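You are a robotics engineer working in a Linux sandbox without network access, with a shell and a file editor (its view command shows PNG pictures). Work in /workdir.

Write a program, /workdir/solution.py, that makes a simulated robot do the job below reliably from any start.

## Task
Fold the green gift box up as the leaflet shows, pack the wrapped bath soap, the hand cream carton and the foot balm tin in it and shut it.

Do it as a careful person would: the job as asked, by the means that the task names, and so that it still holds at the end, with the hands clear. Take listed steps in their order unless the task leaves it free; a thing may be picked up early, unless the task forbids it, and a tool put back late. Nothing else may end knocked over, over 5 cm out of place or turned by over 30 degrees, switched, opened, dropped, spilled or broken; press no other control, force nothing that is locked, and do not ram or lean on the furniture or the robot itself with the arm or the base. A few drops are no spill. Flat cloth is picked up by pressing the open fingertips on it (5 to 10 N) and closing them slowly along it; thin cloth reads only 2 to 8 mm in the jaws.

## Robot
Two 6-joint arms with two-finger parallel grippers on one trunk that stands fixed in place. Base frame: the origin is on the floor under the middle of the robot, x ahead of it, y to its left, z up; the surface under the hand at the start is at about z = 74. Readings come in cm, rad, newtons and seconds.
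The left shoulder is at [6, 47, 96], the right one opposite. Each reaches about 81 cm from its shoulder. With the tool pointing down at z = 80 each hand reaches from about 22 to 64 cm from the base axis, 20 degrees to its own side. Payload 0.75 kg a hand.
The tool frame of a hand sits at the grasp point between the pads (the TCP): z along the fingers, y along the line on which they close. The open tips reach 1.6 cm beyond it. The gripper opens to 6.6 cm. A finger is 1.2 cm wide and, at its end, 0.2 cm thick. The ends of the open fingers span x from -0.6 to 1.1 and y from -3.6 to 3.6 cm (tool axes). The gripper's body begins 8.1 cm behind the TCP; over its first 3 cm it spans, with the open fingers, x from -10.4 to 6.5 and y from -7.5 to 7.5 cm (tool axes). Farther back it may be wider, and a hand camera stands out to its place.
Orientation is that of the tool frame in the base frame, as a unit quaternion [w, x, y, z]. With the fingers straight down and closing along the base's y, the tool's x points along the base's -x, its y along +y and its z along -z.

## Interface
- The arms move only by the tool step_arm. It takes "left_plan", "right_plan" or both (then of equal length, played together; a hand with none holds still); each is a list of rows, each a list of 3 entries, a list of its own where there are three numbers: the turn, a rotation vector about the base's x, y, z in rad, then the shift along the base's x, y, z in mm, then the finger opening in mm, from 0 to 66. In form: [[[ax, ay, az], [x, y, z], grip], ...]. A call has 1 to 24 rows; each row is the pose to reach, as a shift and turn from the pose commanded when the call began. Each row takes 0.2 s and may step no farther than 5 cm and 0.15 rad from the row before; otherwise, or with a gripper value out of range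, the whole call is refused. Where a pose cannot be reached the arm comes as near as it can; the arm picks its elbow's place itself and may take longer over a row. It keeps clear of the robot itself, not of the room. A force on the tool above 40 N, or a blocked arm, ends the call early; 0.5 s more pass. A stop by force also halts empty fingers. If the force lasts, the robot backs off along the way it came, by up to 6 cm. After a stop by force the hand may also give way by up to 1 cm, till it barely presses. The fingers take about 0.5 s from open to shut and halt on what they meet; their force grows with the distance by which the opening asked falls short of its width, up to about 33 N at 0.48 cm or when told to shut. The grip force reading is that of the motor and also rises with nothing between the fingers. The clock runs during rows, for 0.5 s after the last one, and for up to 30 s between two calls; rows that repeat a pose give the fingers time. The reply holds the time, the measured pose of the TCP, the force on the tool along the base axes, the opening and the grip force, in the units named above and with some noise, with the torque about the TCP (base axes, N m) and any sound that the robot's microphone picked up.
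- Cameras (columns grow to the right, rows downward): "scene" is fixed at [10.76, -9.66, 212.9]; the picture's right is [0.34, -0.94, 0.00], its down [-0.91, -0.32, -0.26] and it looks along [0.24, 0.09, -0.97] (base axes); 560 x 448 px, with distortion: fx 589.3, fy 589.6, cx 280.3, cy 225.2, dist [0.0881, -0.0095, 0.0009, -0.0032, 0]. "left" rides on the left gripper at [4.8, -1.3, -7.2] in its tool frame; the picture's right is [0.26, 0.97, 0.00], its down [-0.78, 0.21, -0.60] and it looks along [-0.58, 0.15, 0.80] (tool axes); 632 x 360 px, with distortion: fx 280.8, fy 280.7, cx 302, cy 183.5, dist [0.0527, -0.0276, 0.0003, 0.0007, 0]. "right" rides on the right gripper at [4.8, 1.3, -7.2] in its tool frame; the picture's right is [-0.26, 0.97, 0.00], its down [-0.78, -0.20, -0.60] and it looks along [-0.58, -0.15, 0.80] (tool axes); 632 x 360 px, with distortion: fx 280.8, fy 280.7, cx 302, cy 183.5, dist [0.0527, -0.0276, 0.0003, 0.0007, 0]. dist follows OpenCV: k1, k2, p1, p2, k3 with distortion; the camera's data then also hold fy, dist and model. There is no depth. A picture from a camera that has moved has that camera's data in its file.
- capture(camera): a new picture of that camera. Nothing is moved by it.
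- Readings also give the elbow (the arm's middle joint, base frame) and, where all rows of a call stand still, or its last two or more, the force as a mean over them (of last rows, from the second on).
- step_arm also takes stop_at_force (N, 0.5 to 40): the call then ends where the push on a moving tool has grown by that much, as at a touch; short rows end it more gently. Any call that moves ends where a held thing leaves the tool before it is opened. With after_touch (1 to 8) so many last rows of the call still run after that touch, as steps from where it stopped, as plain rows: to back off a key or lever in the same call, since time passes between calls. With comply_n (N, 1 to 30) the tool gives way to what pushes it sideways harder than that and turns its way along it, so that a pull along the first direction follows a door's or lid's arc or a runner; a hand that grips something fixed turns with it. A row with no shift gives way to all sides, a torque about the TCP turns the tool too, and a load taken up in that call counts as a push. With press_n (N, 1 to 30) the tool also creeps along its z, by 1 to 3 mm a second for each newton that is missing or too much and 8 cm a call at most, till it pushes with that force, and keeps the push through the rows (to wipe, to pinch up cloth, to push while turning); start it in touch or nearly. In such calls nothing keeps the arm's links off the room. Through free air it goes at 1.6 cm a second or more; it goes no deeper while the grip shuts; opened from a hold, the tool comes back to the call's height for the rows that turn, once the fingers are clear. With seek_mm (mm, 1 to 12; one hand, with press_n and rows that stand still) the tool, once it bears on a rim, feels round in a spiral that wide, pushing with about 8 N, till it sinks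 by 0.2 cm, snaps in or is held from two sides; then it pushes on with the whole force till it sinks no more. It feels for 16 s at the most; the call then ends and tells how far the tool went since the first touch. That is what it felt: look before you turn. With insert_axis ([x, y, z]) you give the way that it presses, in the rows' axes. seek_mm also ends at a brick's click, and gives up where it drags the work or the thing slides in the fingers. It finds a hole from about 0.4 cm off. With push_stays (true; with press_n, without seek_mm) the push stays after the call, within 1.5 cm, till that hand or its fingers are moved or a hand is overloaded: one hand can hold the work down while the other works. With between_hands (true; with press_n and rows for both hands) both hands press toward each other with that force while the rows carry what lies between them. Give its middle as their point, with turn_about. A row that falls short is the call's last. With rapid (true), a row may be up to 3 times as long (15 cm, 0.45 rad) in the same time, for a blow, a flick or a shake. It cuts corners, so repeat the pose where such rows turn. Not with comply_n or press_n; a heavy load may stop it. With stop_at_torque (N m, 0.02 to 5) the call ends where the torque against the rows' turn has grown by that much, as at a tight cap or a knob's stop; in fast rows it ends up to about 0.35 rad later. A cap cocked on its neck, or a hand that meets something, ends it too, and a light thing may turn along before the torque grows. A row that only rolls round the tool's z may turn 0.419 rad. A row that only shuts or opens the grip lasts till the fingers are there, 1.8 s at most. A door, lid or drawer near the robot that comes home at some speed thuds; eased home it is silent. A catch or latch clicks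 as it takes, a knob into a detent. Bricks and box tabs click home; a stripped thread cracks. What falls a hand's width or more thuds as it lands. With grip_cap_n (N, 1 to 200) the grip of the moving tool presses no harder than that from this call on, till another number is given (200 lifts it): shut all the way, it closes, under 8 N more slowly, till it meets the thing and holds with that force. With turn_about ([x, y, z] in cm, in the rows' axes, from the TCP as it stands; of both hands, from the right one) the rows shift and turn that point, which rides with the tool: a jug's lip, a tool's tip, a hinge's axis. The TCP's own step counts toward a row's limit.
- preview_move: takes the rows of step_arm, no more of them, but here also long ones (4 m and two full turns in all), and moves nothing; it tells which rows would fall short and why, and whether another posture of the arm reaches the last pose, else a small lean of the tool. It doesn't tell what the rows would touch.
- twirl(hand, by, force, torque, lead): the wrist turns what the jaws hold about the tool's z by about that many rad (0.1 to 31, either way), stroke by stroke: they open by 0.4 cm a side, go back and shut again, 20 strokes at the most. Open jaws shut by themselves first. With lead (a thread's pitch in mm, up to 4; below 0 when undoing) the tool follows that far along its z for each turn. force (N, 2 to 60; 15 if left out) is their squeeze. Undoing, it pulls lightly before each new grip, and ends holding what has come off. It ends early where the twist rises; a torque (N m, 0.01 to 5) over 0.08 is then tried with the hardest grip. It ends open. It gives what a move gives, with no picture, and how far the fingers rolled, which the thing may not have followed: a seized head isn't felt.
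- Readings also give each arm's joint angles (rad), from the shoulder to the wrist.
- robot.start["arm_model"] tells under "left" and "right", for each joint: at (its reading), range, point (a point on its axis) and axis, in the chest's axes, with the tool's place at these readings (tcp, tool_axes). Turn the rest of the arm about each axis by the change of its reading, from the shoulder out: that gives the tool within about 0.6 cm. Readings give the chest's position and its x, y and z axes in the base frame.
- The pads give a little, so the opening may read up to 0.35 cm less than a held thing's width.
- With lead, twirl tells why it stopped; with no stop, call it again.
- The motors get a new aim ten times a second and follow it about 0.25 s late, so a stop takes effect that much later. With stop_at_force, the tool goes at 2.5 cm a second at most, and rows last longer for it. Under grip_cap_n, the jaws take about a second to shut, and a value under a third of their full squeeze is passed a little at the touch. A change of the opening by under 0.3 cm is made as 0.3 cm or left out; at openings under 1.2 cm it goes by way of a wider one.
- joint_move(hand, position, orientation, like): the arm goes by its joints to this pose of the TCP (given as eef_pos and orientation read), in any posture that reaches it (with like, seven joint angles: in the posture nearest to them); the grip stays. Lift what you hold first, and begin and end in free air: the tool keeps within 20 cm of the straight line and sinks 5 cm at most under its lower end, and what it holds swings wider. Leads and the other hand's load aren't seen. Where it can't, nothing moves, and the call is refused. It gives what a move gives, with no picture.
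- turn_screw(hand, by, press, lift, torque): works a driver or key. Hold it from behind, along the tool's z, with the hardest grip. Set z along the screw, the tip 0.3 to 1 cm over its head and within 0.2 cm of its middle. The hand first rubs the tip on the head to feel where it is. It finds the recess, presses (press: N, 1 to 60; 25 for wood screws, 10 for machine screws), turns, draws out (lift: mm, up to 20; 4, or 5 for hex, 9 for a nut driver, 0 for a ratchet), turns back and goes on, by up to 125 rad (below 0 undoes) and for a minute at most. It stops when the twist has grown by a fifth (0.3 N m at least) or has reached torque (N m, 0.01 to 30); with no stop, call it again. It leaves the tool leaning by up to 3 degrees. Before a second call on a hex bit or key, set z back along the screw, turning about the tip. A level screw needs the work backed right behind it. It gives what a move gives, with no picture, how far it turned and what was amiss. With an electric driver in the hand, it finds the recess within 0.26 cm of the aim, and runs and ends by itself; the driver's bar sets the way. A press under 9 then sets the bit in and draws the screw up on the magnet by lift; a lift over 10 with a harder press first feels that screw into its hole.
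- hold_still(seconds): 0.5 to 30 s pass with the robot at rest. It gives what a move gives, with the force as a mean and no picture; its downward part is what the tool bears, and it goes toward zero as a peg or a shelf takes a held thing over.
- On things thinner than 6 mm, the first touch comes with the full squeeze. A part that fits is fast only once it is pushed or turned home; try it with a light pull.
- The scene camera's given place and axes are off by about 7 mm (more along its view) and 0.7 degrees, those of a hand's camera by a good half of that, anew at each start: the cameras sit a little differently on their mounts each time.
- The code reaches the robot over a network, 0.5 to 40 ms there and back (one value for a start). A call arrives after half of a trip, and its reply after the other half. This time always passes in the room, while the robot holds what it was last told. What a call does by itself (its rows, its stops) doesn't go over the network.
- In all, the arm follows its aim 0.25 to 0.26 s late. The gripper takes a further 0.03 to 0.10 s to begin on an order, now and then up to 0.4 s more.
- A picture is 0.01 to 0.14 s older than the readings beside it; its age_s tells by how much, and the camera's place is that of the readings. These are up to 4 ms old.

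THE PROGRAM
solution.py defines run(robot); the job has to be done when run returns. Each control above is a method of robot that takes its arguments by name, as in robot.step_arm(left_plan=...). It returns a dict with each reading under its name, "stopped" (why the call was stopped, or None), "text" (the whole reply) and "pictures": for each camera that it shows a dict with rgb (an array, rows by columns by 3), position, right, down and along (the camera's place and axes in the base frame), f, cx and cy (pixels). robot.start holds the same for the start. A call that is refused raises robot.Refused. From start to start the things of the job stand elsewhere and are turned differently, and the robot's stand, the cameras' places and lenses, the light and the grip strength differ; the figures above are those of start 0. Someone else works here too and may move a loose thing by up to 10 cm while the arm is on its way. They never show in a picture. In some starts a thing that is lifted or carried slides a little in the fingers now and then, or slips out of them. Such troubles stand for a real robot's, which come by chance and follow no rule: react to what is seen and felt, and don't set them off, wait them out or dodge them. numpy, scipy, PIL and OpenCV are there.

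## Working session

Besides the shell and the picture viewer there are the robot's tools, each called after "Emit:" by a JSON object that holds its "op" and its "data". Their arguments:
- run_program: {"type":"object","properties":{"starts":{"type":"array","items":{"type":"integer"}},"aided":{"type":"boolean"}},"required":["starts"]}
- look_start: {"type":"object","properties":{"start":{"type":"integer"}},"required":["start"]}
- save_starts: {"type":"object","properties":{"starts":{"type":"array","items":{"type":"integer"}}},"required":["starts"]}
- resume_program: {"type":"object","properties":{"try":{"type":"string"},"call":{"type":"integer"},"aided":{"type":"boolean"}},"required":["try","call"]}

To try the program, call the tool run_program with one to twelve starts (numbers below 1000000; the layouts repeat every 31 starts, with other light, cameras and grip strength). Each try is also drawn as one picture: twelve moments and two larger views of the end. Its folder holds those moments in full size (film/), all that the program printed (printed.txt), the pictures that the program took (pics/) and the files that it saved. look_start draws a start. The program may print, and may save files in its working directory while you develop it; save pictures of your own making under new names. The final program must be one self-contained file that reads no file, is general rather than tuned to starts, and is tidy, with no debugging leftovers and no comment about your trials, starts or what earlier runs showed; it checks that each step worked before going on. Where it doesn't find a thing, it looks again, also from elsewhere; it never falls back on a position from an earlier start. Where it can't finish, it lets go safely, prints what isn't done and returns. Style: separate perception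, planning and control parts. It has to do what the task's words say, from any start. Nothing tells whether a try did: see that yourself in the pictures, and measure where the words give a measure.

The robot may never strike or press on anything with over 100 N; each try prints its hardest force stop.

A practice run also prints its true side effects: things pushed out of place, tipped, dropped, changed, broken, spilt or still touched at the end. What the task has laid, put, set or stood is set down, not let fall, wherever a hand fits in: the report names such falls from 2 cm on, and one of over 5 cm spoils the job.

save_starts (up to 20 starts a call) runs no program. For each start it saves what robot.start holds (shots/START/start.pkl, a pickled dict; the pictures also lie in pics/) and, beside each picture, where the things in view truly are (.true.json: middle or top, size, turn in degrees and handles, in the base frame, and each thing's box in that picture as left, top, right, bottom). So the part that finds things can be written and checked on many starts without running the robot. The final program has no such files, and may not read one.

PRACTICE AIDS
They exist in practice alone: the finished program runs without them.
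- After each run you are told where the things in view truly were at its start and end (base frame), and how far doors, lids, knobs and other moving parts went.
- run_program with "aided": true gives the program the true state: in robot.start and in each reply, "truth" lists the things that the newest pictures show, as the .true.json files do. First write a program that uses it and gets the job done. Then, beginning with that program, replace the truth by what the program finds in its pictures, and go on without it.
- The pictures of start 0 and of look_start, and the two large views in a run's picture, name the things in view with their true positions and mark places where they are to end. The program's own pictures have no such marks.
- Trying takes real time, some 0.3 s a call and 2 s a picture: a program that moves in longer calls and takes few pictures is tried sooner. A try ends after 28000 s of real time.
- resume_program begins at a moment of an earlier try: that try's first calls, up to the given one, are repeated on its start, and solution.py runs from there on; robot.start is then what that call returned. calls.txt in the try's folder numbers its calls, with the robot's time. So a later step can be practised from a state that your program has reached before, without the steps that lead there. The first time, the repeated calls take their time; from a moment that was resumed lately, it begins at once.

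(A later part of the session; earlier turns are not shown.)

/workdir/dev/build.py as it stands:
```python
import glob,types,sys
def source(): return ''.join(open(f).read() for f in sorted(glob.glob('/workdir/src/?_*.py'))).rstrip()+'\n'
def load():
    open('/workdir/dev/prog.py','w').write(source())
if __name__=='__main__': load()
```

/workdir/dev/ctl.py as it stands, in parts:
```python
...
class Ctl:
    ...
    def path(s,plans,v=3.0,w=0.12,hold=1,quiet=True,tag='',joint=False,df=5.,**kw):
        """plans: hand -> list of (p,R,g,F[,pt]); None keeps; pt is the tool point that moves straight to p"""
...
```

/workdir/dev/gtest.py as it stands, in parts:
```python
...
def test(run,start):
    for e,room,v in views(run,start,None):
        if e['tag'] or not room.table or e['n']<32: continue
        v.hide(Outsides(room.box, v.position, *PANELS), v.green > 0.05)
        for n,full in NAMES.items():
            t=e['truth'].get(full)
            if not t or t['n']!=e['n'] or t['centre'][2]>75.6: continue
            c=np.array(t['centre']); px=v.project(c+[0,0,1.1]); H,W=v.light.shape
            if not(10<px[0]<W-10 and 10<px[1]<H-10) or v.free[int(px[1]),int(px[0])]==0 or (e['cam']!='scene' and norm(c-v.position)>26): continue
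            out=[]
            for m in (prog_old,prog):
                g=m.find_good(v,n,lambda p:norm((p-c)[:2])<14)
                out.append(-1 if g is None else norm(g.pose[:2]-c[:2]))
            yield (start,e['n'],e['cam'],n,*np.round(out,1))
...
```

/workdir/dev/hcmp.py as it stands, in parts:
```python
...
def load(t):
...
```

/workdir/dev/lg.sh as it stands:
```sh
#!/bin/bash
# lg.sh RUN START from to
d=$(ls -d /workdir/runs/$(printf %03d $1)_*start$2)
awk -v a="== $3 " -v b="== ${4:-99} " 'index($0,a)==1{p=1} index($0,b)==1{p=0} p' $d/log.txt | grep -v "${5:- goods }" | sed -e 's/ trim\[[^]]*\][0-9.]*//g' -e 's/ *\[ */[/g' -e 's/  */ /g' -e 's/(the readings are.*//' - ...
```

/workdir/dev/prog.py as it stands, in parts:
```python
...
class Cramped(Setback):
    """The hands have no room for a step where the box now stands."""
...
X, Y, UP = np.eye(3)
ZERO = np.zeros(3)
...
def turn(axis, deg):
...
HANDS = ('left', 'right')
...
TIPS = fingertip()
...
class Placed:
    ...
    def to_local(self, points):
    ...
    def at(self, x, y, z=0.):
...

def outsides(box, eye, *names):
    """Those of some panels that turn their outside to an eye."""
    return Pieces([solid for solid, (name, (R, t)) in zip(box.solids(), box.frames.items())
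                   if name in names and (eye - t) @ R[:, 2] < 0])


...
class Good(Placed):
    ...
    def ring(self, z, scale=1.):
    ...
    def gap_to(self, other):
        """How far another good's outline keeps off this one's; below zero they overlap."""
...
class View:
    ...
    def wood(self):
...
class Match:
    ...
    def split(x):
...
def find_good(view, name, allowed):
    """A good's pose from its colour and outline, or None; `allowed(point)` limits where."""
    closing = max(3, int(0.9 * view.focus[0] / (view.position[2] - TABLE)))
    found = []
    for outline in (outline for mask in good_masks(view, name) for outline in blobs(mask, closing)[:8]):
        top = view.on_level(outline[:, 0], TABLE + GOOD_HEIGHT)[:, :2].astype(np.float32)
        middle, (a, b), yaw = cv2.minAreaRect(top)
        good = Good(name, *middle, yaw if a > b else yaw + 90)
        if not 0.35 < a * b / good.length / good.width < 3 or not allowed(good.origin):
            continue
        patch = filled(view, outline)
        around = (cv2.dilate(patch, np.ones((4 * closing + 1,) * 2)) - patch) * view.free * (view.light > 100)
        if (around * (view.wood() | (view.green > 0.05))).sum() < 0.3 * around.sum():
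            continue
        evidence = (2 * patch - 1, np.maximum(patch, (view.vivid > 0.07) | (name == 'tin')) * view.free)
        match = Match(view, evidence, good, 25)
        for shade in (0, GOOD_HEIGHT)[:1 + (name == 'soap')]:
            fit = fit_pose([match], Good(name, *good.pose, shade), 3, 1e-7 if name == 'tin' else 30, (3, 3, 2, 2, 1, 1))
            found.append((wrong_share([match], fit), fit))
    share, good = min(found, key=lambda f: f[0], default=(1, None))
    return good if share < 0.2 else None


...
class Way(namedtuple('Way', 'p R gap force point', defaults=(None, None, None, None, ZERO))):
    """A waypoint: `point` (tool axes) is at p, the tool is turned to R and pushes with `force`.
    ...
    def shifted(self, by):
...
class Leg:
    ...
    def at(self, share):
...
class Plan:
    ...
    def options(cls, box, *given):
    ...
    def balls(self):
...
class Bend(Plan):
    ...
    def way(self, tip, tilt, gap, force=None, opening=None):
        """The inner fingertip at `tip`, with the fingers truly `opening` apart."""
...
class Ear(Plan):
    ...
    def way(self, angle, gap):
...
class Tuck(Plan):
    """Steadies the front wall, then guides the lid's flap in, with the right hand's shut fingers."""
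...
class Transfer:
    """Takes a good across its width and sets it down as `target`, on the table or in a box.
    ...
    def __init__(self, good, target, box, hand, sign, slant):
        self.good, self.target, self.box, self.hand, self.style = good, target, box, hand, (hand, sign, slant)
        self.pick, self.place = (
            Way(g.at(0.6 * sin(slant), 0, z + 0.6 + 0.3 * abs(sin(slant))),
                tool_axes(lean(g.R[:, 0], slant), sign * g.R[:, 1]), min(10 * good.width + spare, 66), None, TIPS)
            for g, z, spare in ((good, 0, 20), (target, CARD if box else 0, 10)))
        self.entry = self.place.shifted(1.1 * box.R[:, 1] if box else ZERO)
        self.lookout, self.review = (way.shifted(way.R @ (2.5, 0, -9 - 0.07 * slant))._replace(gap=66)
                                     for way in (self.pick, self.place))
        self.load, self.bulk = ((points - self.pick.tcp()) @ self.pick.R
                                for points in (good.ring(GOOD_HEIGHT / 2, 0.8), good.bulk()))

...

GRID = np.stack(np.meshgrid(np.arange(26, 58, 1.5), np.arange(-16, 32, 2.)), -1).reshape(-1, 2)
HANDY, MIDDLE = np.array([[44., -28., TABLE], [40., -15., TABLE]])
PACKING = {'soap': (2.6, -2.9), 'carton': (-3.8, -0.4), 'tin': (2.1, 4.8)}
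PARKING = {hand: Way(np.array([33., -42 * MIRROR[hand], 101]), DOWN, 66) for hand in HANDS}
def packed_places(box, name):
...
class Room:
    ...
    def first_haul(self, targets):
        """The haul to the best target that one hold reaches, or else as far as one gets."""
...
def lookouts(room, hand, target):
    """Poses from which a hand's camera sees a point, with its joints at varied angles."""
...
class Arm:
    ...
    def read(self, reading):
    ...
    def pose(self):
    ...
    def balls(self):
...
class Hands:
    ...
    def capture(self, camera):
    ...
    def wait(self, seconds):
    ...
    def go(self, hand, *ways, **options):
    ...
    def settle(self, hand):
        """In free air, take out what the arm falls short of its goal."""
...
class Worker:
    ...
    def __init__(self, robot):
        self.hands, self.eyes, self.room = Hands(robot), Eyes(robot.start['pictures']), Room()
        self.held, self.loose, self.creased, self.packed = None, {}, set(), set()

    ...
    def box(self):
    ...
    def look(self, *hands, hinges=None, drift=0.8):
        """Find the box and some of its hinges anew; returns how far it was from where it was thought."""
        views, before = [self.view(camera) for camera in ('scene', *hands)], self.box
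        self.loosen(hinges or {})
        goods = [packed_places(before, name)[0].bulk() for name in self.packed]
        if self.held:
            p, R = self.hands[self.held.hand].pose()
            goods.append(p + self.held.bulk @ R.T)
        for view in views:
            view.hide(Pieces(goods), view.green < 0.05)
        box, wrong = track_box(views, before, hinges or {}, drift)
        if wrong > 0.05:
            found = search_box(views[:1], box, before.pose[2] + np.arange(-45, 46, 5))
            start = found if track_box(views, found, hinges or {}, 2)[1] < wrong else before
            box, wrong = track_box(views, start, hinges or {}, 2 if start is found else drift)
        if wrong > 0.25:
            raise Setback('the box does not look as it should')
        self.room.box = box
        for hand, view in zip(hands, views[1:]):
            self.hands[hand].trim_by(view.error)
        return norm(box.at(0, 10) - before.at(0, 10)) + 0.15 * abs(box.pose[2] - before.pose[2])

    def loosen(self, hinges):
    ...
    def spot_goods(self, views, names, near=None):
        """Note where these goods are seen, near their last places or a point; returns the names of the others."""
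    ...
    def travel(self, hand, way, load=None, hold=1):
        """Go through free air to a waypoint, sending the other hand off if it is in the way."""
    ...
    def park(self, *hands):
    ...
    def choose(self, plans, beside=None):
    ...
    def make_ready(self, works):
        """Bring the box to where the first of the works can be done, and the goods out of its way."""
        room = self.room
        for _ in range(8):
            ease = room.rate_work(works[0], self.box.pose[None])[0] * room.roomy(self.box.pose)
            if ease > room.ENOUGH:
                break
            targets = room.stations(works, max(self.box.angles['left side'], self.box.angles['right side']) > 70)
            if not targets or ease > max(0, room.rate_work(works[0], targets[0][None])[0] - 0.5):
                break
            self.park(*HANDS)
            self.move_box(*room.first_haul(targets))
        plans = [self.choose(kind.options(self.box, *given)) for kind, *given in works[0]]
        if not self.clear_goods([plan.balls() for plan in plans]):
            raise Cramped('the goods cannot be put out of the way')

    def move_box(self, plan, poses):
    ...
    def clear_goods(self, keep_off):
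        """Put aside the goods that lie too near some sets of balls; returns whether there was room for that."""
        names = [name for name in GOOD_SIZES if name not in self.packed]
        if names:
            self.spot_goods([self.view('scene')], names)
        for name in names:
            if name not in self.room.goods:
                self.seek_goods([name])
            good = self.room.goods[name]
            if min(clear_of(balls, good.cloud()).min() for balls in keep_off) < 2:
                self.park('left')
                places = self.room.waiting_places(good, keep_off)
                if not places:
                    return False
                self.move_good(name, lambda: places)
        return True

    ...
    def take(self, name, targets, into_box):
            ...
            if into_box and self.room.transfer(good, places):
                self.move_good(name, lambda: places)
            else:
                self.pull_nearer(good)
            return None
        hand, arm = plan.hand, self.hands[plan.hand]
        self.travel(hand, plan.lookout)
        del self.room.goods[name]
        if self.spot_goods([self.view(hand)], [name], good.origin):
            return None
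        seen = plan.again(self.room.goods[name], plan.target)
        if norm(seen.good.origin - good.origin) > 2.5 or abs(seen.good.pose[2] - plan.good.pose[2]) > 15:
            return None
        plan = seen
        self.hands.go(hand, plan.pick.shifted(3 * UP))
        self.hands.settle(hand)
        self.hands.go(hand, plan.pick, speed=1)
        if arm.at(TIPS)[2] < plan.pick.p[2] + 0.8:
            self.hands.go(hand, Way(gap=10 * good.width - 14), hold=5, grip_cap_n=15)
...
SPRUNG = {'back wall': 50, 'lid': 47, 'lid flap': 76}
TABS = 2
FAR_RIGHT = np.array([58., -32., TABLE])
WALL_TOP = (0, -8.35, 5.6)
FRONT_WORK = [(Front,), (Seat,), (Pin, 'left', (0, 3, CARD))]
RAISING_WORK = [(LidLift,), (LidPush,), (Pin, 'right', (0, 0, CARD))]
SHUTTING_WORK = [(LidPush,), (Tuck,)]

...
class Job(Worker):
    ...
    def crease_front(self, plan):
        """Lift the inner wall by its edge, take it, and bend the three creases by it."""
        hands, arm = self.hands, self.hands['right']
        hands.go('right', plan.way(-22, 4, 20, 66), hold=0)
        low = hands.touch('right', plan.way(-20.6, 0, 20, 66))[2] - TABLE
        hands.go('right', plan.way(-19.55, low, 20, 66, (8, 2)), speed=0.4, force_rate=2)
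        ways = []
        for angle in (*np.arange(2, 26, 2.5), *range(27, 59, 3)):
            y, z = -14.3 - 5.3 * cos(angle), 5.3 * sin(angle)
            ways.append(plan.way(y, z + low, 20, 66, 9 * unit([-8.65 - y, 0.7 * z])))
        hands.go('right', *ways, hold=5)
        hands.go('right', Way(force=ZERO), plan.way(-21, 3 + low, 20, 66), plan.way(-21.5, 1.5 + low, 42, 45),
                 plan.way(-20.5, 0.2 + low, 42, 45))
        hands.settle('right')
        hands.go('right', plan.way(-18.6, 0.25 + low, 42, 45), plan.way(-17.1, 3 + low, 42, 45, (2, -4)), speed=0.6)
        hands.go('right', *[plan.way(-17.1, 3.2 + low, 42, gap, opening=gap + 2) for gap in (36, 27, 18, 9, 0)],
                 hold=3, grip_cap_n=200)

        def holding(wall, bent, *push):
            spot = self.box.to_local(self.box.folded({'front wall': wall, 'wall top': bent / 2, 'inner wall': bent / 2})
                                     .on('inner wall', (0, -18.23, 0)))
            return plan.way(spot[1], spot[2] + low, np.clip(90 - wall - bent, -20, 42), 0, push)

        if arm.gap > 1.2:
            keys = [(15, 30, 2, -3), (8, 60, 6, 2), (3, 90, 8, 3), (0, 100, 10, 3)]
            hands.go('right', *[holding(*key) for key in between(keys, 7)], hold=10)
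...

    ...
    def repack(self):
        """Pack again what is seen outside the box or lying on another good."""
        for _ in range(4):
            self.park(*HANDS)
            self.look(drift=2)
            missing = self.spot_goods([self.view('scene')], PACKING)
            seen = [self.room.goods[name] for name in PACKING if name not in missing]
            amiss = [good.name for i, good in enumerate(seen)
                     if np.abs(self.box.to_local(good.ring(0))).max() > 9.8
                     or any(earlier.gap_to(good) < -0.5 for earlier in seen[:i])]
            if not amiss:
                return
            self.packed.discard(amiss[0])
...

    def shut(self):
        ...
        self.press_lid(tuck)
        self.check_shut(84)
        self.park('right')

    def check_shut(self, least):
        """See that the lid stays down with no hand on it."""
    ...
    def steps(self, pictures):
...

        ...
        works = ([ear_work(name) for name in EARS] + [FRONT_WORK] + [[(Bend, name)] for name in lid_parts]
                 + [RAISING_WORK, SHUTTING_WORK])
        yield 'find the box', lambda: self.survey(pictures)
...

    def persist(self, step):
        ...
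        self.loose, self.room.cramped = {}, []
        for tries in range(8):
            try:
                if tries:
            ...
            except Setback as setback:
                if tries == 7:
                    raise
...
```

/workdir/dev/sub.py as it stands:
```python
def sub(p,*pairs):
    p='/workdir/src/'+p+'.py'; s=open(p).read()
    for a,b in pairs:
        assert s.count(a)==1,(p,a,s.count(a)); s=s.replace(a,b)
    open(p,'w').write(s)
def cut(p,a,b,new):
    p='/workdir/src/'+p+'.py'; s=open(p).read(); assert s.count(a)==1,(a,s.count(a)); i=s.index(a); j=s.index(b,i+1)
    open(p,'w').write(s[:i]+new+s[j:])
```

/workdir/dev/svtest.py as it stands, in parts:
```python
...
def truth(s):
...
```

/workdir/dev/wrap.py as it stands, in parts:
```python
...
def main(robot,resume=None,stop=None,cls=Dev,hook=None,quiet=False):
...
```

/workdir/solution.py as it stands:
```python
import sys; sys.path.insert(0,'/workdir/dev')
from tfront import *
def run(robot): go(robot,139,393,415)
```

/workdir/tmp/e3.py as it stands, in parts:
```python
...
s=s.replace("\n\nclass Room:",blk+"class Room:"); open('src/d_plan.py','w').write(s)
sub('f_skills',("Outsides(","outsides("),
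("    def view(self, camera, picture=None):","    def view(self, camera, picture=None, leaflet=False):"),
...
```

```bash
cd /workdir && cat > tmp/e.py <<'EOF'
import sys; sys.path.insert(0,'dev')
from sub import *
sub('c_see',
("""        if (around * (view.wood() | (view.green > 0.05))).sum() < 0.3 * around.sum():
""","""        if (around * (np.abs(view.green) > 0.05) * (view.vivid > 0.05)).sum() < 0.3 * around.sum():
"""))
sub('d_plan',
("""GRID = np.stack(""","""class Pack(Plan):
    \"\"\"Reaches a good's place in the box with the right hand.\"\"\"
    STYLES = ((0, 12, 24, 34, 44),)

    def lay_out(self, name, slant):
        place = packed_places(self.box, name)[0]
        transfer = Transfer(place, place, self.box, 'right', 1, slant)
        return 'right', [transfer.entry.shifted(9 * UP), transfer.entry, transfer.place]


GRID = np.stack("""),
("self.entry = self.place.shifted(1.1 * box.R[:, 1] if box else ZERO)","self.entry = self.place.shifted(box.R[:, 1] if box else ZERO)"),
("PACKING = {'soap': (2.6, -2.9), 'carton': (-3.8, -0.4), 'tin': (2.1, 4.8)}","PACKING = {'soap': (2.6, -2.5), 'carton': (-4, -0.6), 'tin': (1.8, 5)}"))
sub('f_skills',
("""        \"\"\"Find the box and some of its hinges anew; returns how far it was from where it was thought.\"\"\"
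        views, before = [self.view(camera) for camera in ('scene', *hands)], self.box
""","""        \"\"\"Find the box and some of its hinges anew; returns how far it was from where it was thought.

        The pictures are kept in `views`, with the cameras' places fitted to the box.
        \"\"\"
        self.views = views = [self.view(camera) for camera in ('scene', *hands)]
        before, free = self.box, [view.free.copy() for view in views]
"""),
("""        self.room.box = box
        for hand, view in zip(hands, views[1:]):
""","""        self.room.box = box
        for view, pixels in zip(views, free):
            view.free = pixels
        for hand, view in zip(hands, views[1:]):
"""),
("self.held, self.loose, self.creased, self.packed = None, {}, set(), set()","self.held, self.views, self.loose, self.creased, self.packed = None, [], {}, set(), set()"),
("""        \"\"\"Bring the box to where the first of the works can be done, and the goods out of its way.\"\"\"
        room = self.room
""","""        \"\"\"Bring the box to where the first of the works can be done, and the goods out of its way.\"\"\"
        self.station(works)
        plans = [self.choose(kind.options(self.box, *given)) for kind, *given in works[0]]
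        if not self.clear_goods([plan.balls() for plan in plans]):
            raise Cramped('the goods cannot be put out of the way')

    def station(self, works):
        \"\"\"Move the box if the first of the works is hard to do there, to a place that also suits the next ones.\"\"\"
        room = self.room
"""),
("""            self.move_box(*room.first_haul(targets))
        plans = [self.choose(kind.options(self.box, *given)) for kind, *given in works[0]]
        if not self.clear_goods([plan.balls() for plan in plans]):
            raise Cramped('the goods cannot be put out of the way')
""","""            self.move_box(*room.first_haul(targets))
"""),
("""        if self.spot_goods([self.view(hand)], [name], good.origin):
            return None
        seen =""","""        if self.spot_goods([self.view(hand), self.view('scene')], [name], good.origin):
            return None
        seen ="""))
sub('g_job',
("""SHUTTING_WORK = [""","""PACKING_WORK = [(Pack, name) for name in PACKING]
SHUTTING_WORK = ["""),
("+ [RAISING_WORK, SHUTTING_WORK])","+ [RAISING_WORK, PACKING_WORK, SHUTTING_WORK])"),
("""        hands.go('right', Way(force=ZERO), plan.way(-21, 3 + low, 20, 66), plan.way(-21.5, 1.5 + low, 42, 45),
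                 plan.way(-20.5, 0.2 + low, 42, 45))
        hands.settle('right')
        hands.go('right', plan.way(-18.6, 0.25 + low, 42, 45), plan.way(-17.1, 3 + low, 42, 45, (2, -4)), speed=0.6)
""","""        hands.go('right', Way(force=ZERO), plan.way(-21, 3 + low, 20, 66), plan.way(-21.5, 1.5 + low, 42, 45))
        hands.settle('right')
        hands.go('right', plan.way(-20.5, 0.45 + low, 42, 45), plan.way(-18.6, 0.45 + low, 42, 45),
                 plan.way(-17.1, 3 + low, 42, 45, (2, -4)), speed=0.6)
"""),
("""        self.park('left')
        if self.packed:
            self.park('right')
            self.look(drift=2)
        self.spot_goods([self.view('scene')], [name, *self.packed])
""","""        self.park(*HANDS)
        self.look(drift=2)
        self.station([PACKING_WORK, SHUTTING_WORK])
        self.spot_goods([self.view('scene')], [name, *self.packed])
"""),
("""        \"\"\"Pack again what is seen outside the box or lying on another good.\"\"\"
        for _ in range(4):
            self.park(*HANDS)
            self.look(drift=2)
            missing = self.spot_goods([self.view('scene')], PACKING)
            seen = [self.room.goods[name] for name in PACKING if name not in missing]
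            amiss = [good.name for i, good in enumerate(seen)
                     if np.abs(self.box.to_local(good.ring(0))).max() > 9.8
                     or any(earlier.gap_to(good) < -0.5 for earlier in seen[:i])]
""","""        \"\"\"Pack again what is seen outside the box, on another good, or where the flap or a wing is to go.\"\"\"
        for _ in range(5):
            self.park('left')
            self.travel('right', lookouts(self.room, 'right', self.box.origin)[0])
            self.look('right', drift=2)
            missing = self.spot_goods(self.views[::-1], PACKING)
            seen = [self.room.goods[name] for name in PACKING if name not in missing]
            amiss = [good.name for i, good in enumerate(seen)
                     if (np.abs(self.box.to_local(good.ring(0))[:, :2] - STOWAGE[0]) > STOWAGE[1]).any()
                     or any(earlier.gap_to(good) < -0.5 for earlier in seen[:i])]
"""),
("""WALL_TOP = (0""","""STOWAGE = (0, 1.25), (8.5, 8.25)  # middle and half size of the floor that goods may take up
WALL_TOP = (0"""),
("self.check_shut(84)","self.check_shut(87)"),
("""        for tries in range(8):
            try:""","""        for tries in range(TRIES):
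            try:"""),
("if tries == 7:","if tries == TRIES - 1:"),
("TABS = 2\n","TABS, TRIES = 2, 10\n"))
EOF
python3 tmp/e.py && python3 dev/build.py && cp src_134/../dev/prog.py tmp/prog_new.py && python3 - <<'EOF'
import re
s=open('/workdir/dev/gtest.py').read().replace('Outsides','outsides')
open('/workdir/dev/gtest.py','w').write(s)
EOF
cp tmp/solution_134.py tmp/prog_old.py; time python3 dev/gtest.py 139 2>&1 | tail -20
```

```text
388 708 right soap 1.1 1.1
388 736 right soap 1.0 1.0
388 787 right soap -1 -1
394 298 scene soap -1.0 0.6
394 707 right soap -1 -1
398 236 right soap 1.1 1.1
398 252 right soap 1.0 1.0
398 254 right tin 1.2 0.5
398 269 right tin 1.1 1.1
398 614 right soap 1.0 1.0
398 623 right soap 1.1 1.2
398 625 right soap 1.1 1.1
398 644 right soap 1.0 1.0
398 649 right carton 1.0 1.0
398 670 right soap 1.2 1.2
398 670 right carton 1.0 1.0
398 697 right soap 1.0 1.0
398 697 right tin 1.1 1.1
398 720 right soap -1 -1
392 721 right soap -1 -1
real	0m56.780s
user	0m56.:00s
sys	0m4.568s
```

```bash
cd /workdir && cat > dev/tres.py <<'EOF'
from wrap import *
def when(run,start,n):
    d=glob.glob(f'/workdir/runs/{run:03d}_*start{start}')[0]
    return [float(l.split()[1]) for l in open(d+'/calls.txt') if l.split()[0]==str(n)][0]
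def go(robot,*cases,**kw):
    t=robot.start.get('t') or robot.hold_still(seconds=0.5)['t']
    run,start,step,n=min(cases,key=lambda c:abs(when(c[0],c[1],c[3])-t))
    main(robot,resume=(run,step,start),**{'quiet':True,**kw})
EOF
printf "import sys; sys.path.insert(0,'/workdir/dev')\nfrom tres import *\ndef run(robot): go(robot,(139,389,16,755),(139,395,13,887),(139,396,13,629))\n" > solution.py; grep -h "^755 " runs/139_start389/calls.txt; grep -h "^887 " runs/139_start395/calls.txt;grep -h "^629 " runs/139_start396/calls.txt
```

```text
755 1384.0 s capture
887 1781.8 s step_arm
629 1203.7 s step_arm
```

Emit:
{"op": "resume_program", "data": {"try": "139_start389", "call": 755, "aided": true}}

```text
start 389: the program ran to its end; ended at 1505 s after 81 calls; force stops 2, the hardest at 40 N; side effects: none; picture: runs/143_start389/film.png
truly, at the start (base frame, cm): green gift box middle [48.1, 4.8, 74.1], turned -13.0 degrees; wrapped bath soap middle [51.7, -24.2, 75.1], turned 167.0 degrees; green gift box inside top [48.2, 5.0, 74.3], turned -13.0 degrees; hand cream carton middle [39.3, -24.6, 75.1], turned 16.0 degrees; foot balm tin middle [56.0, -36.5, 75.1], turned 115.0 degrees; green gift box left front ear middle [33.6, -3.3, 74.1], turned to -0.0 degrees (shut 90.0, open 0.0); green gift box inner wall middle [44.2, -12.0, 74.1], turned to -0.0 degrees (shut 90.0, open 0.0); green gift box left side middle [36.2, 7.6, 74.1], turned to 0.0 degrees (shut 90.0, open 0.0); green gift box wall top middle [44.9, -9.1, 74.1], turned to -0.0 degrees (shut 90.0, open 0.0); green gift box front wall middle [45.6, -6.2, 74.1], turned to -0.0 degrees (shut 90.0, open 0.0); green gift box left back ear middle [38.8, 18.6, 74.1], turned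 to 0.0 degrees (shut 90.0, open 0.0); green gift box right front ear middle [57.5, -8.9, 74.1], turned to -0.0 degrees (shut 90.0, open 0.0); green gift box back wall middle [50.7, 15.8, 74.1], turned to -0.0 degrees (shut 90.0, open 0.0); green gift box left lid wing middle [42.3, 29.3, 74.1], turned to 0.0 degrees (shut 90.0, open 0.0); green gift box right side middle [60.1, 2.0, 74.1], turned to 0.0 degrees (shut 90.0, open 0.0)
truly, at the end (base frame, cm): green gift box middle [35.1, 1.1, 74.1], turned -11.0 degrees; wrapped bath soap middle [36.9, -2.5, 75.4], turned -101.0 degrees; foot balm tin middle [38.1, 5.1, 75.4], turned 130.0 degrees; green gift box wall top middle [33.4, -7.1, 79.5], turned to 86.4 degrees (shut 90.0, open 0.0); green gift box back wall middle [36.9, 9.7, 76.8], turned to 87.6 degrees (shut 90.0, open 0.0); green gift box right front ear middle [40.0, -8.4, 76.8], turned to 89.6 degrees (shut 90.0, open 0.0); green gift box front wall middle [33.4, -7.4, 76.8], turned to 89.5 degrees (shut 90.0, open 0.0); green gift box inner wall middle [33.5, -6.7, 76.9], turned to 92.8 degrees (shut 90.0, open 0.0); green gift box lid flap middle [33.6, -6.3, 77.2], turned to 87.2 degrees (shut 90.0, open 0.0); green gift box right back ear middle [43.4, 7.9, 76.8], turned to 89.5 degrees (shut 90.0, open 0.0)
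truly, parts that move: green gift box left front ear turns from 90 (shut) to 0 (open) degrees: -0 at the start, -27 to 162 on the way, 90.1 at the end; green gift box inner wall turns from 90 (shut) to 0 (open) degrees: -0 at the start, -0.1 to 112 on the way, 92.8 at the end; green gift box left side turns from 90 (shut) to 0 (open) degrees: 0 at the start, 0 to 146.1 on the way, 89.7 at the end; green gift box wall top turns from 90 (shut) to 0 (open) degrees: -0 at the start, -0.1 to 97.8 on the way, 86.4 at the end; green gift box front wall turns from 90 (shut) to 0 (open) degrees: -0 at the start, -0.1 to 90.5 on the way, 89.5 at the end; green gift box left back ear turns from 90 (shut) to 0 (open) degrees: 0 at the start, -26.9 to 160.3 on the way, 90.1 at the end; green gift box right front ear turns from 90 (shut) to 0 (open) degrees: -0 at the start, -18.8 to 157.6 on the way, 89.6 at the end; green gift box back wall turns from 90 (shut) to 0 (open) degrees: -0 at the start, -1.2 to 90.5 on the way, 87.6 at the end
#836 [78s] bw=88 fw=90 iw=93 lbe=90 lfe=90 llw=89 ls=90 l=93 lf=87 rbe=90 rfe=90 rlw=89 rs=90 wt=86
```

Emit:
{"op": "resume_program", "data": {"try": "139_start395", "call": 887, "aided": true}}

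```text
start 395: the program ran to its end; ended at 2272 s after 336 calls; force stops 3, the hardest at 48 N; side effects: none; picture: runs/144_start395/film.png
truly, at the start (base frame, cm): green gift box middle [43.6, 14.6, 74.1], turned 22.0 degrees; wrapped bath soap middle [51.4, -10.8, 75.1], turned -85.0 degrees; green gift box inside top [43.6, 14.8, 74.3], turned 22.0 degrees; hand cream carton middle [35.1, -20.7, 75.1], turned 45.0 degrees; foot balm tin middle [37.2, -10.4, 75.1], turned -15.0 degrees; green gift box back wall middle [39.4, 25.1, 74.1], turned to -0.0 degrees (shut 90.0, open 0.0); green gift box left back ear middle [28.0, 20.4, 74.1], turned to 0.0 degrees (shut 90.0, open 0.0); green gift box left side middle [32.2, 10.0, 74.1], turned to 0.0 degrees (shut 90.0, open 0.0); green gift box left front ear middle [36.5, -0.5, 74.1], turned to -0.0 degrees (shut 90.0, open 0.0); green gift box lid middle [35.3, 35.1, 74.1], turned to 0.0 degrees (shut 90.0, open 0.0); green gift box right back ear middle [50.8, 29.6, 74.1], turned to 0.0 degrees (shut 90.0, open 0.0); green gift box left lid wing middle [24.8, 31.2, 74.1], turned to 0.0 degrees (shut 90.0, open 0.0); green gift box right side middle [55.1, 19.2, 74.1], turned to 0.0 degrees (shut 90.0, open 0.0); green gift box front wall middle [47.9, 4.1, 74.1], turned to -0.0 degrees (shut 90.0, open 0.0); green gift box inner wall middle [50.1, -1.4, 74.1], turned to -0.0 degrees (shut 90.0, open 0.0); green gift box wall top middle [49.0, 1.3, 74.1], turned to -0.0 degrees (shut 90.0, open 0.0)
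truly, at the end (base frame, cm): green gift box middle [36.4, -9.1, 76.4], turned 3.0 degrees; wrapped bath soap middle [35.7, 10.3, 75.4], turned 2.0 degrees; green gift box inside top [36.4, -8.9, 76.5], turned 3.0 degrees; hand cream carton middle [31.4, -5.5, 76.6], turned 96.0 degrees; foot balm tin middle [31.3, 17.2, 75.4], turned -161.0 degrees; green gift box front wall middle [36.8, -16.8, 81.2], turned to 89.5 degrees (shut 90.0, open 0.0); green gift box inner wall middle [36.7, -16.1, 81.1], turned to 95.9 degrees (shut 90.0, open 0.0); green gift box wall top middle [36.7, -15.8, 83.7], turned to 83.3 degrees (shut 90.0, open 0.0); green gift box right front ear middle [43.5, -16.2, 81.2], turned to 89.6 degrees (shut 90.0, open 0.0); green gift box left side middle [26.7, -8.9, 79.0], turned to 88.9 degrees (shut 90.0, open 0.0); green gift box right side middle [46.1, -8.0, 79.0], turned to 88.9 degrees (shut 90.0, open 0.0); green gift box lid flap middle [35.0, 21.4, 76.3], turned to 74.1 degrees (shut 90.0, open 0.0); green gift box right back ear middle [42.8, 0.0, 76.8], turned to 87.9 degrees (shut 90.0, open 0.0); green gift box left back ear middle [29.2, -0.3, 76.7], turned to 81.3 degrees (shut 90.0, open 0.0); green gift box back wall middle [35.9, 1.9, 74.1], turned to 15.0 degrees (shut 90.0, open 0.0); green gift box right lid wing middle [44.6, 13.4, 76.2], turned to 87.9 degrees (shut 90.0, open 0.0)
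truly, parts that move: green gift box back wall turns from 90 (shut) to 0 (open) degrees: -0 at the start, -1.7 to 90.5 on the way, 15 at the end; green gift box left back ear turns from 90 (shut) to 0 (open) degrees: 0 at the start, -16.6 to 156.3 on the way, 81.3 at the end; green gift box left side turns from 90 (shut) to 0 (open) degrees: 0 at the start, 0 to 142.3 on the way, 88.9 at the end; green gift box left front ear turns from 90 (shut) to 0 (open) degrees: -0 at the start, -16.6 to 159.9 on the way, 89.6 at the end; green gift box lid turns from 90 (shut) to 0 (open) degrees: 0 at the start, -1.2 to 55.3 on the way, -0 at the end; green gift box right back ear turns from 90 (shut) to 0 (open) degrees: 0 at the start, -16.4 to 160.2 on the way, 87.9 at the end; green gift box left lid wing turns from 90 (shut) to 0 (open) degrees: 0 at the start, 0 to 157.2 on the way, 89.5 at the end; green gift box right side turns from 90 (shut) to 0 (open) degrees: 0 at the start, 0 to 142.4 on the way, 88.9 at the end
17 Trying again: the flap does not hang where it can be tucked in.
17 Trying again: a move was stopped: stopped in row 11 (right hand): the force on the tool passed its limit at 48
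17 Trying again: a move was stopped: stopped in row 11 (right hand): the force on the tool passed its limit at 47
17 Trying again: the fingers did not take the card.
17 Trying again: the lid lies too low.
17 Trying again: the lid lies too low.
17 Trying again: the lid lies too low.
17 Trying again: the lid lies too low.
17 Trying again: the lid lies too low.
17 FAILED Setback('the lid lies too low')
#1223 [375s] bw=15 fw=90 iw=96 lbe=81 lfe=90 llw=90 ls=89 lf=74 rbe=88 rfe=90 rlw=88 rs=89 wt=83
```

```bash
cd /workdir && bash dev/lg.sh 144 395 13 99 | cut -c1-150 | head -44; python3 - <<'EOF'
import pickle,sys
sys.path.insert(0,'/workdir/dev')
L=pickle.load(open('/workdir/runs/144_start395/log2.pkl','rb'))
print(' '.join(f"{e['n']}{e['cam'][0]}" for e in L if 985<e['n']<1130))
EOF
```

```text
== 13 #887 pack the soap[0s] bw=21 fw=90 iw=89 lbe=88 lfe=90 llw=90 ls=89 lf=75 rbe=88 rfe=90 rlw=91 rs=89 wt=90
 #890 pack[41.3 7.8 -0.4] e[-1.5 1.5 1.7] w0.000
 move Carry ('left side', 'left', 1, 0, 0)[41.3 7.8 -0.4] ->[39.5 6. 0. ]
 #894 approach l[41.3 7.9 -0.2] e[-1.5 1.6 2. ] w0.000
 #903 move_box l[39.4 5.9 -0.8] e[-1.6 1.5 1.7] w0.001
 #918 put r[39.5 5.9 -0.6] e[-1.5 1.5 1.9] w0.000
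== 14 #930 pack the carton[35s] bw=21 fw=90 iw=89 lbe=87 lfe=90 llw=90 ls=89 lf=75 rbe=88 rfe=90 rlw=91 rs=89 wt=90
 #933 pack[39.5 5.9 -0.7] e[-1.5 1.5 1.7] w0.000
 #947 put r[39.5 5.9 -0.7] e[-1.5 1.5 1.8] w0.000
== 15 #957 pack the tin[57s] bw=21 fw=90 iw=89 lbe=87 lfe=90 llw=90 ls=89 lf=75 rbe=88 rfe=90 rlw=91 rs=89 wt=90
 #959 pack[39.5 5.9 -0.6] e[-1.5 1.5 1.8] w0.000
 #973 put r[39.6 5.9 -0.4] e[-1.4 1.5 2.1] w0.001
 #989 repack r[39.5 5.9 -0.6] e[-1.5 1.5 1.8] w0.000
== 17 #989 shut the lid[81s] bw=21 fw=90 iw=89 lbe=87 lfe=90 llw=90 ls=89 lf=75 rbe=88 rfe=90 rlw=91 rs=89 wt=90
 plan Tuck (1,) 5.0 
 #992 approach r[39.5 5.7 -1. ] e[-1.5 1.3 1.5] bw=17/21 l=4/-1 w0.000
 plan LidPush (1,) 5.0 
 #1000 approach l[39.5 5.8 -0.7] e[-1.5 1.4 1.8] bw=19/21 l=4/-1 w0.001
Trying again: the flap does not hang where it can be tucked in.
 #1024 look_over[32.1 -33.8 1.5] e[-0. 15.3 3. ] bw=126/34 l=32/24 w0.157
 #1027 look_over l[32. -33.2 -0.6] e[-0. 15.9 1.3] bw=127/34 l=31/24 w0.073
 move Carry ('right side', 'right', 1, 0, 0)[32. -33.2 -0.6] ->[32. -16. 0.]
 !1029['stopped in row 11 (right hand): force at 48 N 
Trying again: a move was stopped: stopped in row 11 (right hand): force at 48 N 
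 #1034 look_over[33. -33.6 -2.4] e[1.5 15.2 5.1] bw=149/36 l=-1/17 w0.203
 #1037 look_over l[33. -33.2 -2.5] e[1.5 15.6 5. ] bw=155/36 l=-8/17 w0.101
 move Carry ('right side', 'right', 1, 0, 0)[33. -33.2 -2.5] ->[33.5 -16. 0. ]
 !1039['stopped in row 11 (right hand): force at 47 N 
Trying again: a move was stopped: stopped in row 11 (right hand): force at 47 N 
 #1044 look_over[35. -33.4 -10.4] e[3.8 15.1 6.4] bw=159/36 l=-9/16 w0.215
 #1047 look_over l[35.1 -33. -12.6] e[3.9 15.5 4.4] bw=156/36 l=-5/16 w0.107
 move Carry ('right side', 'right', 1, 0, 0)[35.1 -33. -12.6] ->[35. -16. -10.]
 #1051 approach r[36.2 -26.8 30.3] e[-11.4 17.5 -2. ] w0.186
 #1054 approach r[35.9 -25.8 33.7] e[-11.7 18.5 1.2] w0.086
 #1062 move_box r[34.3 -19. -12.3] e[2.3 18.7 -0.7] w0.195
 move Carry ('right side', 'right', 1, 0, 0)[34.3 -19. -12.3] ->[35. -16. -10.]
 #1066 approach r[34.2 -20.5 -11.7] e[2.2 17.2 -0.1] w0.218
Trying again: the fingers did not take the card.
 #1076 look_over[32.8 -34.6 -6.3] e[0.8 3.1 5.4] bw=-10/25 l=40/-0 w0.089
 #1079 look_over l[32.5 -36.9 -7. ] e[0.5 0.8 4.6] bw=3/25 l=3/-0 w0.013
 move Carry ('right side', 'right', 1, 0, 0)[32.5 -36.9 -7. ] ->[32. -16. -10.]
 #1083 approach r[32.3 -37. -7.9] e[0.3 0.7 3.7] w0.009
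 #1092 move_box r[32.3 -16.6 -7.7] e[-0.3 1.1 3.4] w0.011
 plan Tuck (1,) 5.0 
986r 988s 989r 991s 992r 999s 1000l 1009r 1011r 1013r 1015r 1024s 1026s 1027l 1034s 1036s 1037l 1044s 1046s 1047l 1050s 1051r 1053s 1054r 1061s 1062r 1065s 1066r 1076s 1078s 1079l 1082s 1083r 1091s 1092r 1094s 1095r 1103s 1104l 1113s 1115s 1116l 1118s 1119r 1127s 1128l
```

```bash
cd /workdir && python3 dev/v2.py 144_395 "[999,1000,1009,1011,1015,1024]" 3 0.7; python3 - <<'EOF'
import pickle,sys
sys.path.insert(0,'/workdir/dev')
L=pickle.load(open('/workdir/runs/144_start395/log2.pkl','rb'))
for e in L:
    if 999<e['n']<1025:
        t=e['truth']; print(e['n'],[(k[-6:],t[k]['centre'],t[k].get('now'),t[k]['n']) for k in ('green gift box','back wall','lid','lid flap')])
EOF
sed -n '/^class LidPush/,/^class Tuck/p' src/d_plan.py
```

```text
1000 [('ft box', [41.0, 4.4, 74.1], None, 1000), ('k wall', [41.5, 15.6, 75.1], 20.9, 1000), ('lid', [41.9, 25.7, 78.8], -1.2, 1000), ('d flap', [42.2, 33.2, 83.8], 74.8, 1000)]
1009 [('ft box', [40.8, -1.0, 75.1], None, 1009), ('k wall', [41.3, 8.6, 76.6], 74.1, 1009), ('lid', [41.2, 7.7, 87.0], 35.4, 1009), ('d flap', [40.7, -2.1, 87.2], 74.5, 1006)]
1011 [('ft box', [40.8, -1.0, 75.1], None, 1011), ('k wall', [41.3, 8.6, 76.6], 73.2, 1011), ('lid', [41.2, 7.9, 87.0], 35.6, 1011), ('d flap', [40.7, -2.1, 87.2], 74.5, 1006)]
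1013 [('ft box', [40.8, -1.0, 75.1], None, 1013), ('k wall', [41.2, 8.5, 76.6], 75.7, 1013), ('lid', [41.2, 7.4, 87.0], 35.1, 1013), ('d flap', [40.7, -2.1, 87.2], 74.5, 1006)]
1015 [('ft box', [40.8, -1.0, 75.1], None, 1015), ('k wall', [41.2, 8.4, 76.7], 78.9, 1015), ('lid', [41.2, 7.0, 87.1], 32.8, 1015), ('d flap', [40.7, -2.1, 87.2], 74.5, 1006)]
1024 [('ft box', [32.1, -49.1, 89.5], None, 1024), ('k wall', [32.2, -44.3, 79.6], 34.2, 1024), ('lid', [32.5, -34.3, 76.1], 24.3, 1024), ('d flap', [41.4, 10.3, 92.5], 74.2, 1021)]
class LidPush(Plan):
    """Pushes the lid from behind with the left hand."""
    STYLES = ((1, -1),)

    def lay_out(self, sign):
        self.sign, self.back = sign, self.box.R[:, 1]
        under = self.way(9, 12, 13, 2.6, 55)
        return 'left', [under.shifted(13 * self.back + 12 * UP), under.shifted(6.5 * self.back + 3.5 * UP), under,
                        self.way(96, 15, 4.3, 0.2, 52), self.straddle(54), self.straddle(85)]

    def axes(self, tilt):
        return tool_axes(lean(-self.back, tilt), self.sign * self.back)

    def way(self, wall, lid, up, behind, tilt):
        """The shut fingers `up` cm from the lid's crease and `behind` its outside."""
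        box = self.box.folded({'back wall': wall, 'lid': lid})
        return Way(box.on('lid', (0, 13.96 + up, -behind)) + 0.2 * UP, self.axes(tilt), 0, None, TIPS)

    def straddle(self, lid, forward=0., down=0.):
        """One finger on the lid and the other behind the back wall."""
        tip = self.way(90, lid, 4.3, CARD / 2, 0).p
        tilt = np.clip(34 + (70 - lid) * 0.55, 22, 50)
        gap = min((8.85 - self.box.to_local(tip)[1]) / cos(tilt) * 10, 66)
        return Way(tip, self.axes(tilt), gap, -forward * self.back - down * UP, fingertip(-self.sign, gap))


class Tuck(Plan):
```

View /workdir/tmp/v.png

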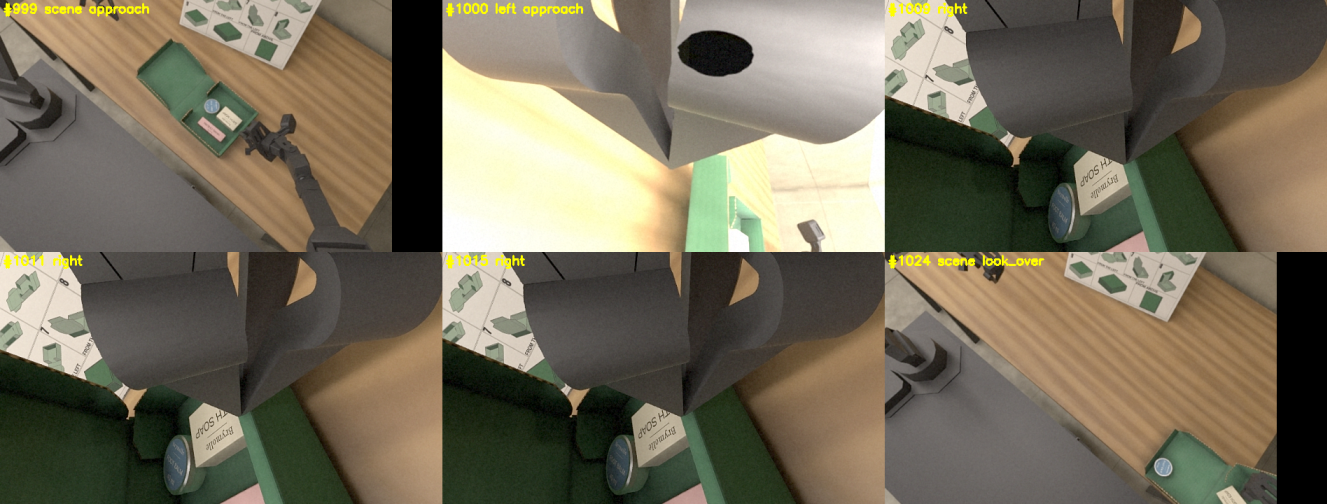

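```bash
cd /workdir && sed -n '1,2p;998,1012p' runs/144_start395/calls.txt | tr '\n' '|'; cat > dev/tfree.py <<'EOF'
from wrap import *
def hook(job):
    H=job.hands; S=H.robot; a=H['right']; b=job.box; tuck=Tuck(b,1); H.wait(0.5)
    def st(tag):
        H.capture('scene'); t=S.truth['green gift box']; w=S.truth['wall top']
        print(tag,'tip',b.to_local(a.at(TIPS)),'F',np.round(np.array(S.last['right_wrist_force'])@b.R),'g%.0f'%a.gap,'box',t['centre'],t['tilt'],'top',w['centre'],w['now'])
    st('start'); tip=a.at(TIPS); R=a.goal.R
    def test(tag):
        H.go('right',Way(force=ZERO),Way(tip+1.8*UP,R,point=TIPS),speed=1); st(tag)
        if S.truth['wall top']['centre'][2]<79.9: return True
        H.go('right',Way(tip,R,gap=0,force=-4*UP,point=TIPS),speed=1)
    if test('plain'): return
    H.go('right',Way(force=ZERO),Way(tip-2.5*R[:,2],R,point=TIPS),speed=3); st('axis')
    H.go('right',Way(tip,R,force=-4*UP,point=TIPS),speed=1)
    if test('after axis'): return
    for deg in (10,20,35):
        H.go('right',Way(tip,turn(b.R[:,0],-deg)@R,force=-6*UP,point=TIPS),Way(tip+1.8*UP,force=ZERO,point=TIPS),speed=1); st(f'upright {deg} {np.degrees(np.arcsin(a.pose()[1][:,2]@b.R[:,1])):.0f}')
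        if S.truth['wall top']['centre'][2]<79.9: return
    H.go('right',Way(tip,R,force=-4*UP,point=TIPS),speed=1)
    H.go('right',Way(gap=10),hold=3); 
    if test('open'): return
def go(robot): main(robot,resume=(144,1000,395),hook=hook)
EOF
printf "import sys; sys.path.insert(0,'/workdir/dev')\nfrom tfree import *\ndef run(robot): go(robot)\n" > solution.py
```

```text
1 1.1 s capture|2 3.3 s step_arm|998 1922.4 s step_arm|999 1922.4 s capture|1000 1922.5 s capture|1001 1926.6 s step_arm|1002 1927.6 s step_arm|1003 1928.5 s step_arm|1004 1933.8 s step_arm|1005 1936.8 s step_arm|1006 1939.0 s step_arm|1007 1940.8 s step_arm|1008 1941.7 s step_arm|1009 1941.7 s capture|1010 1942.9 s step_arm|1011 1942.9 s capture|1012 1944.1 s step_arm|
```

Emit:
{"op": "resume_program", "data": {"try": "144_start395", "call": 1006, "aided": true}}

```text
start 395: the program ran to its end; ended at 1950 s after 13 calls; force stops 0; side effects: gb box lid is still touched; gb box flap is still touched; picture: runs/145_start395/film.png
truly, at the start (base frame, cm): green gift box middle [43.6, 14.6, 74.1], turned 22.0 degrees; wrapped bath soap middle [51.4, -10.8, 75.1], turned -85.0 degrees; green gift box inside top [43.6, 14.8, 74.3], turned 22.0 degrees; hand cream carton middle [35.1, -20.7, 75.1], turned 45.0 degrees; foot balm tin middle [37.2, -10.4, 75.1], turned -15.0 degrees; green gift box back wall middle [39.4, 25.1, 74.1], turned to -0.0 degrees (shut 90.0, open 0.0); green gift box left back ear middle [28.0, 20.4, 74.1], turned to 0.0 degrees (shut 90.0, open 0.0); green gift box left side middle [32.2, 10.0, 74.1], turned to 0.0 degrees (shut 90.0, open 0.0); green gift box left front ear middle [36.5, -0.5, 74.1], turned to -0.0 degrees (shut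 90.0, open 0.0); green gift box lid middle [35.3, 35.1, 74.1], turned to 0.0 degrees (shut 90.0, open 0.0); green gift box right back ear middle [50.8, 29.6, 74.1], turned to 0.0 degrees (shut 90.0, open 0.0); green gift box left lid wing middle [24.8, 31.2, 74.1], turned to 0.0 degrees (shut 90.0, open 0.0); green gift box right side middle [55.1, 19.2, 74.1], turned to 0.0 degrees (shut 90.0, open 0.0); green gift box front wall middle [47.9, 4.1, 74.1], turned to -0.0 degrees (shut 90.0, open 0.0); green gift box inner wall middle [50.1, -1.4, 74.1], turned to -0.0 degrees (shut 90.0, open 0.0); green gift box wall top middle [49.0, 1.3, 74.1], turned to -0.0 degrees (shut 90.0, open 0.0)
truly, at the end (base frame, cm): green gift box middle [41.0, 3.7, 74.1], turned -2.0 degrees; wrapped bath soap middle [43.5, 1.1, 75.4], turned 88.0 degrees; hand cream carton middle [36.7, 3.2, 75.4], turned 91.0 degrees; foot balm tin middle [43.0, 8.4, 75.4], turned -135.0 degrees; green gift box wall top middle [40.8, -4.6, 79.5], turned to 90.6 degrees (shut 90.0, open 0.0); green gift box lid flap middle [40.8, -2.6, 86.6], turned to 74.7 degrees (shut 90.0, open 0.0); green gift box inner wall middle [40.8, -4.2, 76.8], turned to 88.7 degrees (shut 90.0, open 0.0); green gift box front wall middle [40.8, -4.9, 76.8], turned to 89.5 degrees (shut 90.0, open 0.0); green gift box lid middle [41.1, 5.9, 83.8], turned to 62.9 degrees (shut 90.0, open 0.0); green gift box back wall middle [41.3, 12.6, 76.8], turned to 85.1 degrees (shut 90.0, open 0.0); green gift box right back ear middle [48.0, 11.9, 76.8], turned to 89.3 degrees (shut 90.0, open 0.0); green gift box right front ear middle [47.5, -4.8, 76.8], turned to 89.6 degrees (shut 90.0, open 0.0); green gift box right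 lid wing middle [50.2, 4.3, 82.2], turned to 91.1 degrees (shut 90.0, open 0.0); green gift box left lid wing middle [31.8, 4.8, 82.2], turned to 89.6 degrees (shut 90.0, open 0.0); green gift box right side middle [50.7, 3.5, 76.8], turned to 89.4 degrees (shut 90.0, open 0.0); green gift box left side middle [31.3, 4.0, 76.8], turned to 89.4 degrees (shut 90.0, open 0.0)
truly, parts that move: green gift box back wall turns from 90 (shut) to 0 (open) degrees: -0 at the start, -0 to 90.5 on the way, 85.1 at the end; green gift box left back ear turns from 90 (shut) to 0 (open) degrees: 0 at the start, 0 to 90.1 on the way, 90 at the end; green gift box left side turns from 90 (shut) to 0 (open) degrees: 0 at the start, 0 to 89.4 on the way, 89.4 at the end; green gift box left front ear turns from 90 (shut) to 0 (open) degrees: -0 at the start, -0 to -0 on the way, -0 at the end; green gift box lid turns from 90 (shut) to 0 (open) degrees: 0 at the start, -1.2 to 67.5 on the way, 62.9 at the end; green gift box right back ear turns from 90 (shut) to 0 (open) degrees: 0 at the start, 0 to 90.1 on the way, 89.3 at the end; green gift box left lid wing turns from 90 (shut) to 0 (open) degrees: 0 at the start, 0 to 89.6 on the way, 89.6 at the end; green gift box right side turns from 90 (shut) to 0 (open) degrees: 0 at the start, 0 to 89.4 on the way, 89.4 at the end
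start tip [ 0.  -8.5  5.5] F [-0.  1. 17.] g0 box [41.0, 4.4, 74.1] 0 top [40.6, -3.9, 79.4] 90.5
plain tip [-0.  -8.5  6.9] F [ 3.  6. -7.] g0 box [40.9, 4.0, 74.8] 5 top [40.5, -3.9, 80.8] 90.6
axis tip [-0.3 -9.4  7.3] F [ 7. 11. -6.] g0 box [40.5, 2.9, 75.1] 6 top [40.2, -4.8, 81.2] 90.6
after axis tip [ 0.1 -8.8  7. ] F [ 0. -2. -4.] g0 box [40.9, 3.6, 74.9] 5 top [40.6, -4.2, 80.9] 90.7
upright 10 35 tip [-0.1 -8.3  7.2] F [-1. -2. -3.] g0 box [41.0, 3.7, 74.1] 0 top [40.8, -4.6, 79.5] 90.6
#1013 [9s] bw=85 fw=90 iw=89 lbe=90 lfe=90 llw=90 ls=89 l=63 lf=75 rbe=89 rfe=90 rlw=91 rs=89 wt=91
```

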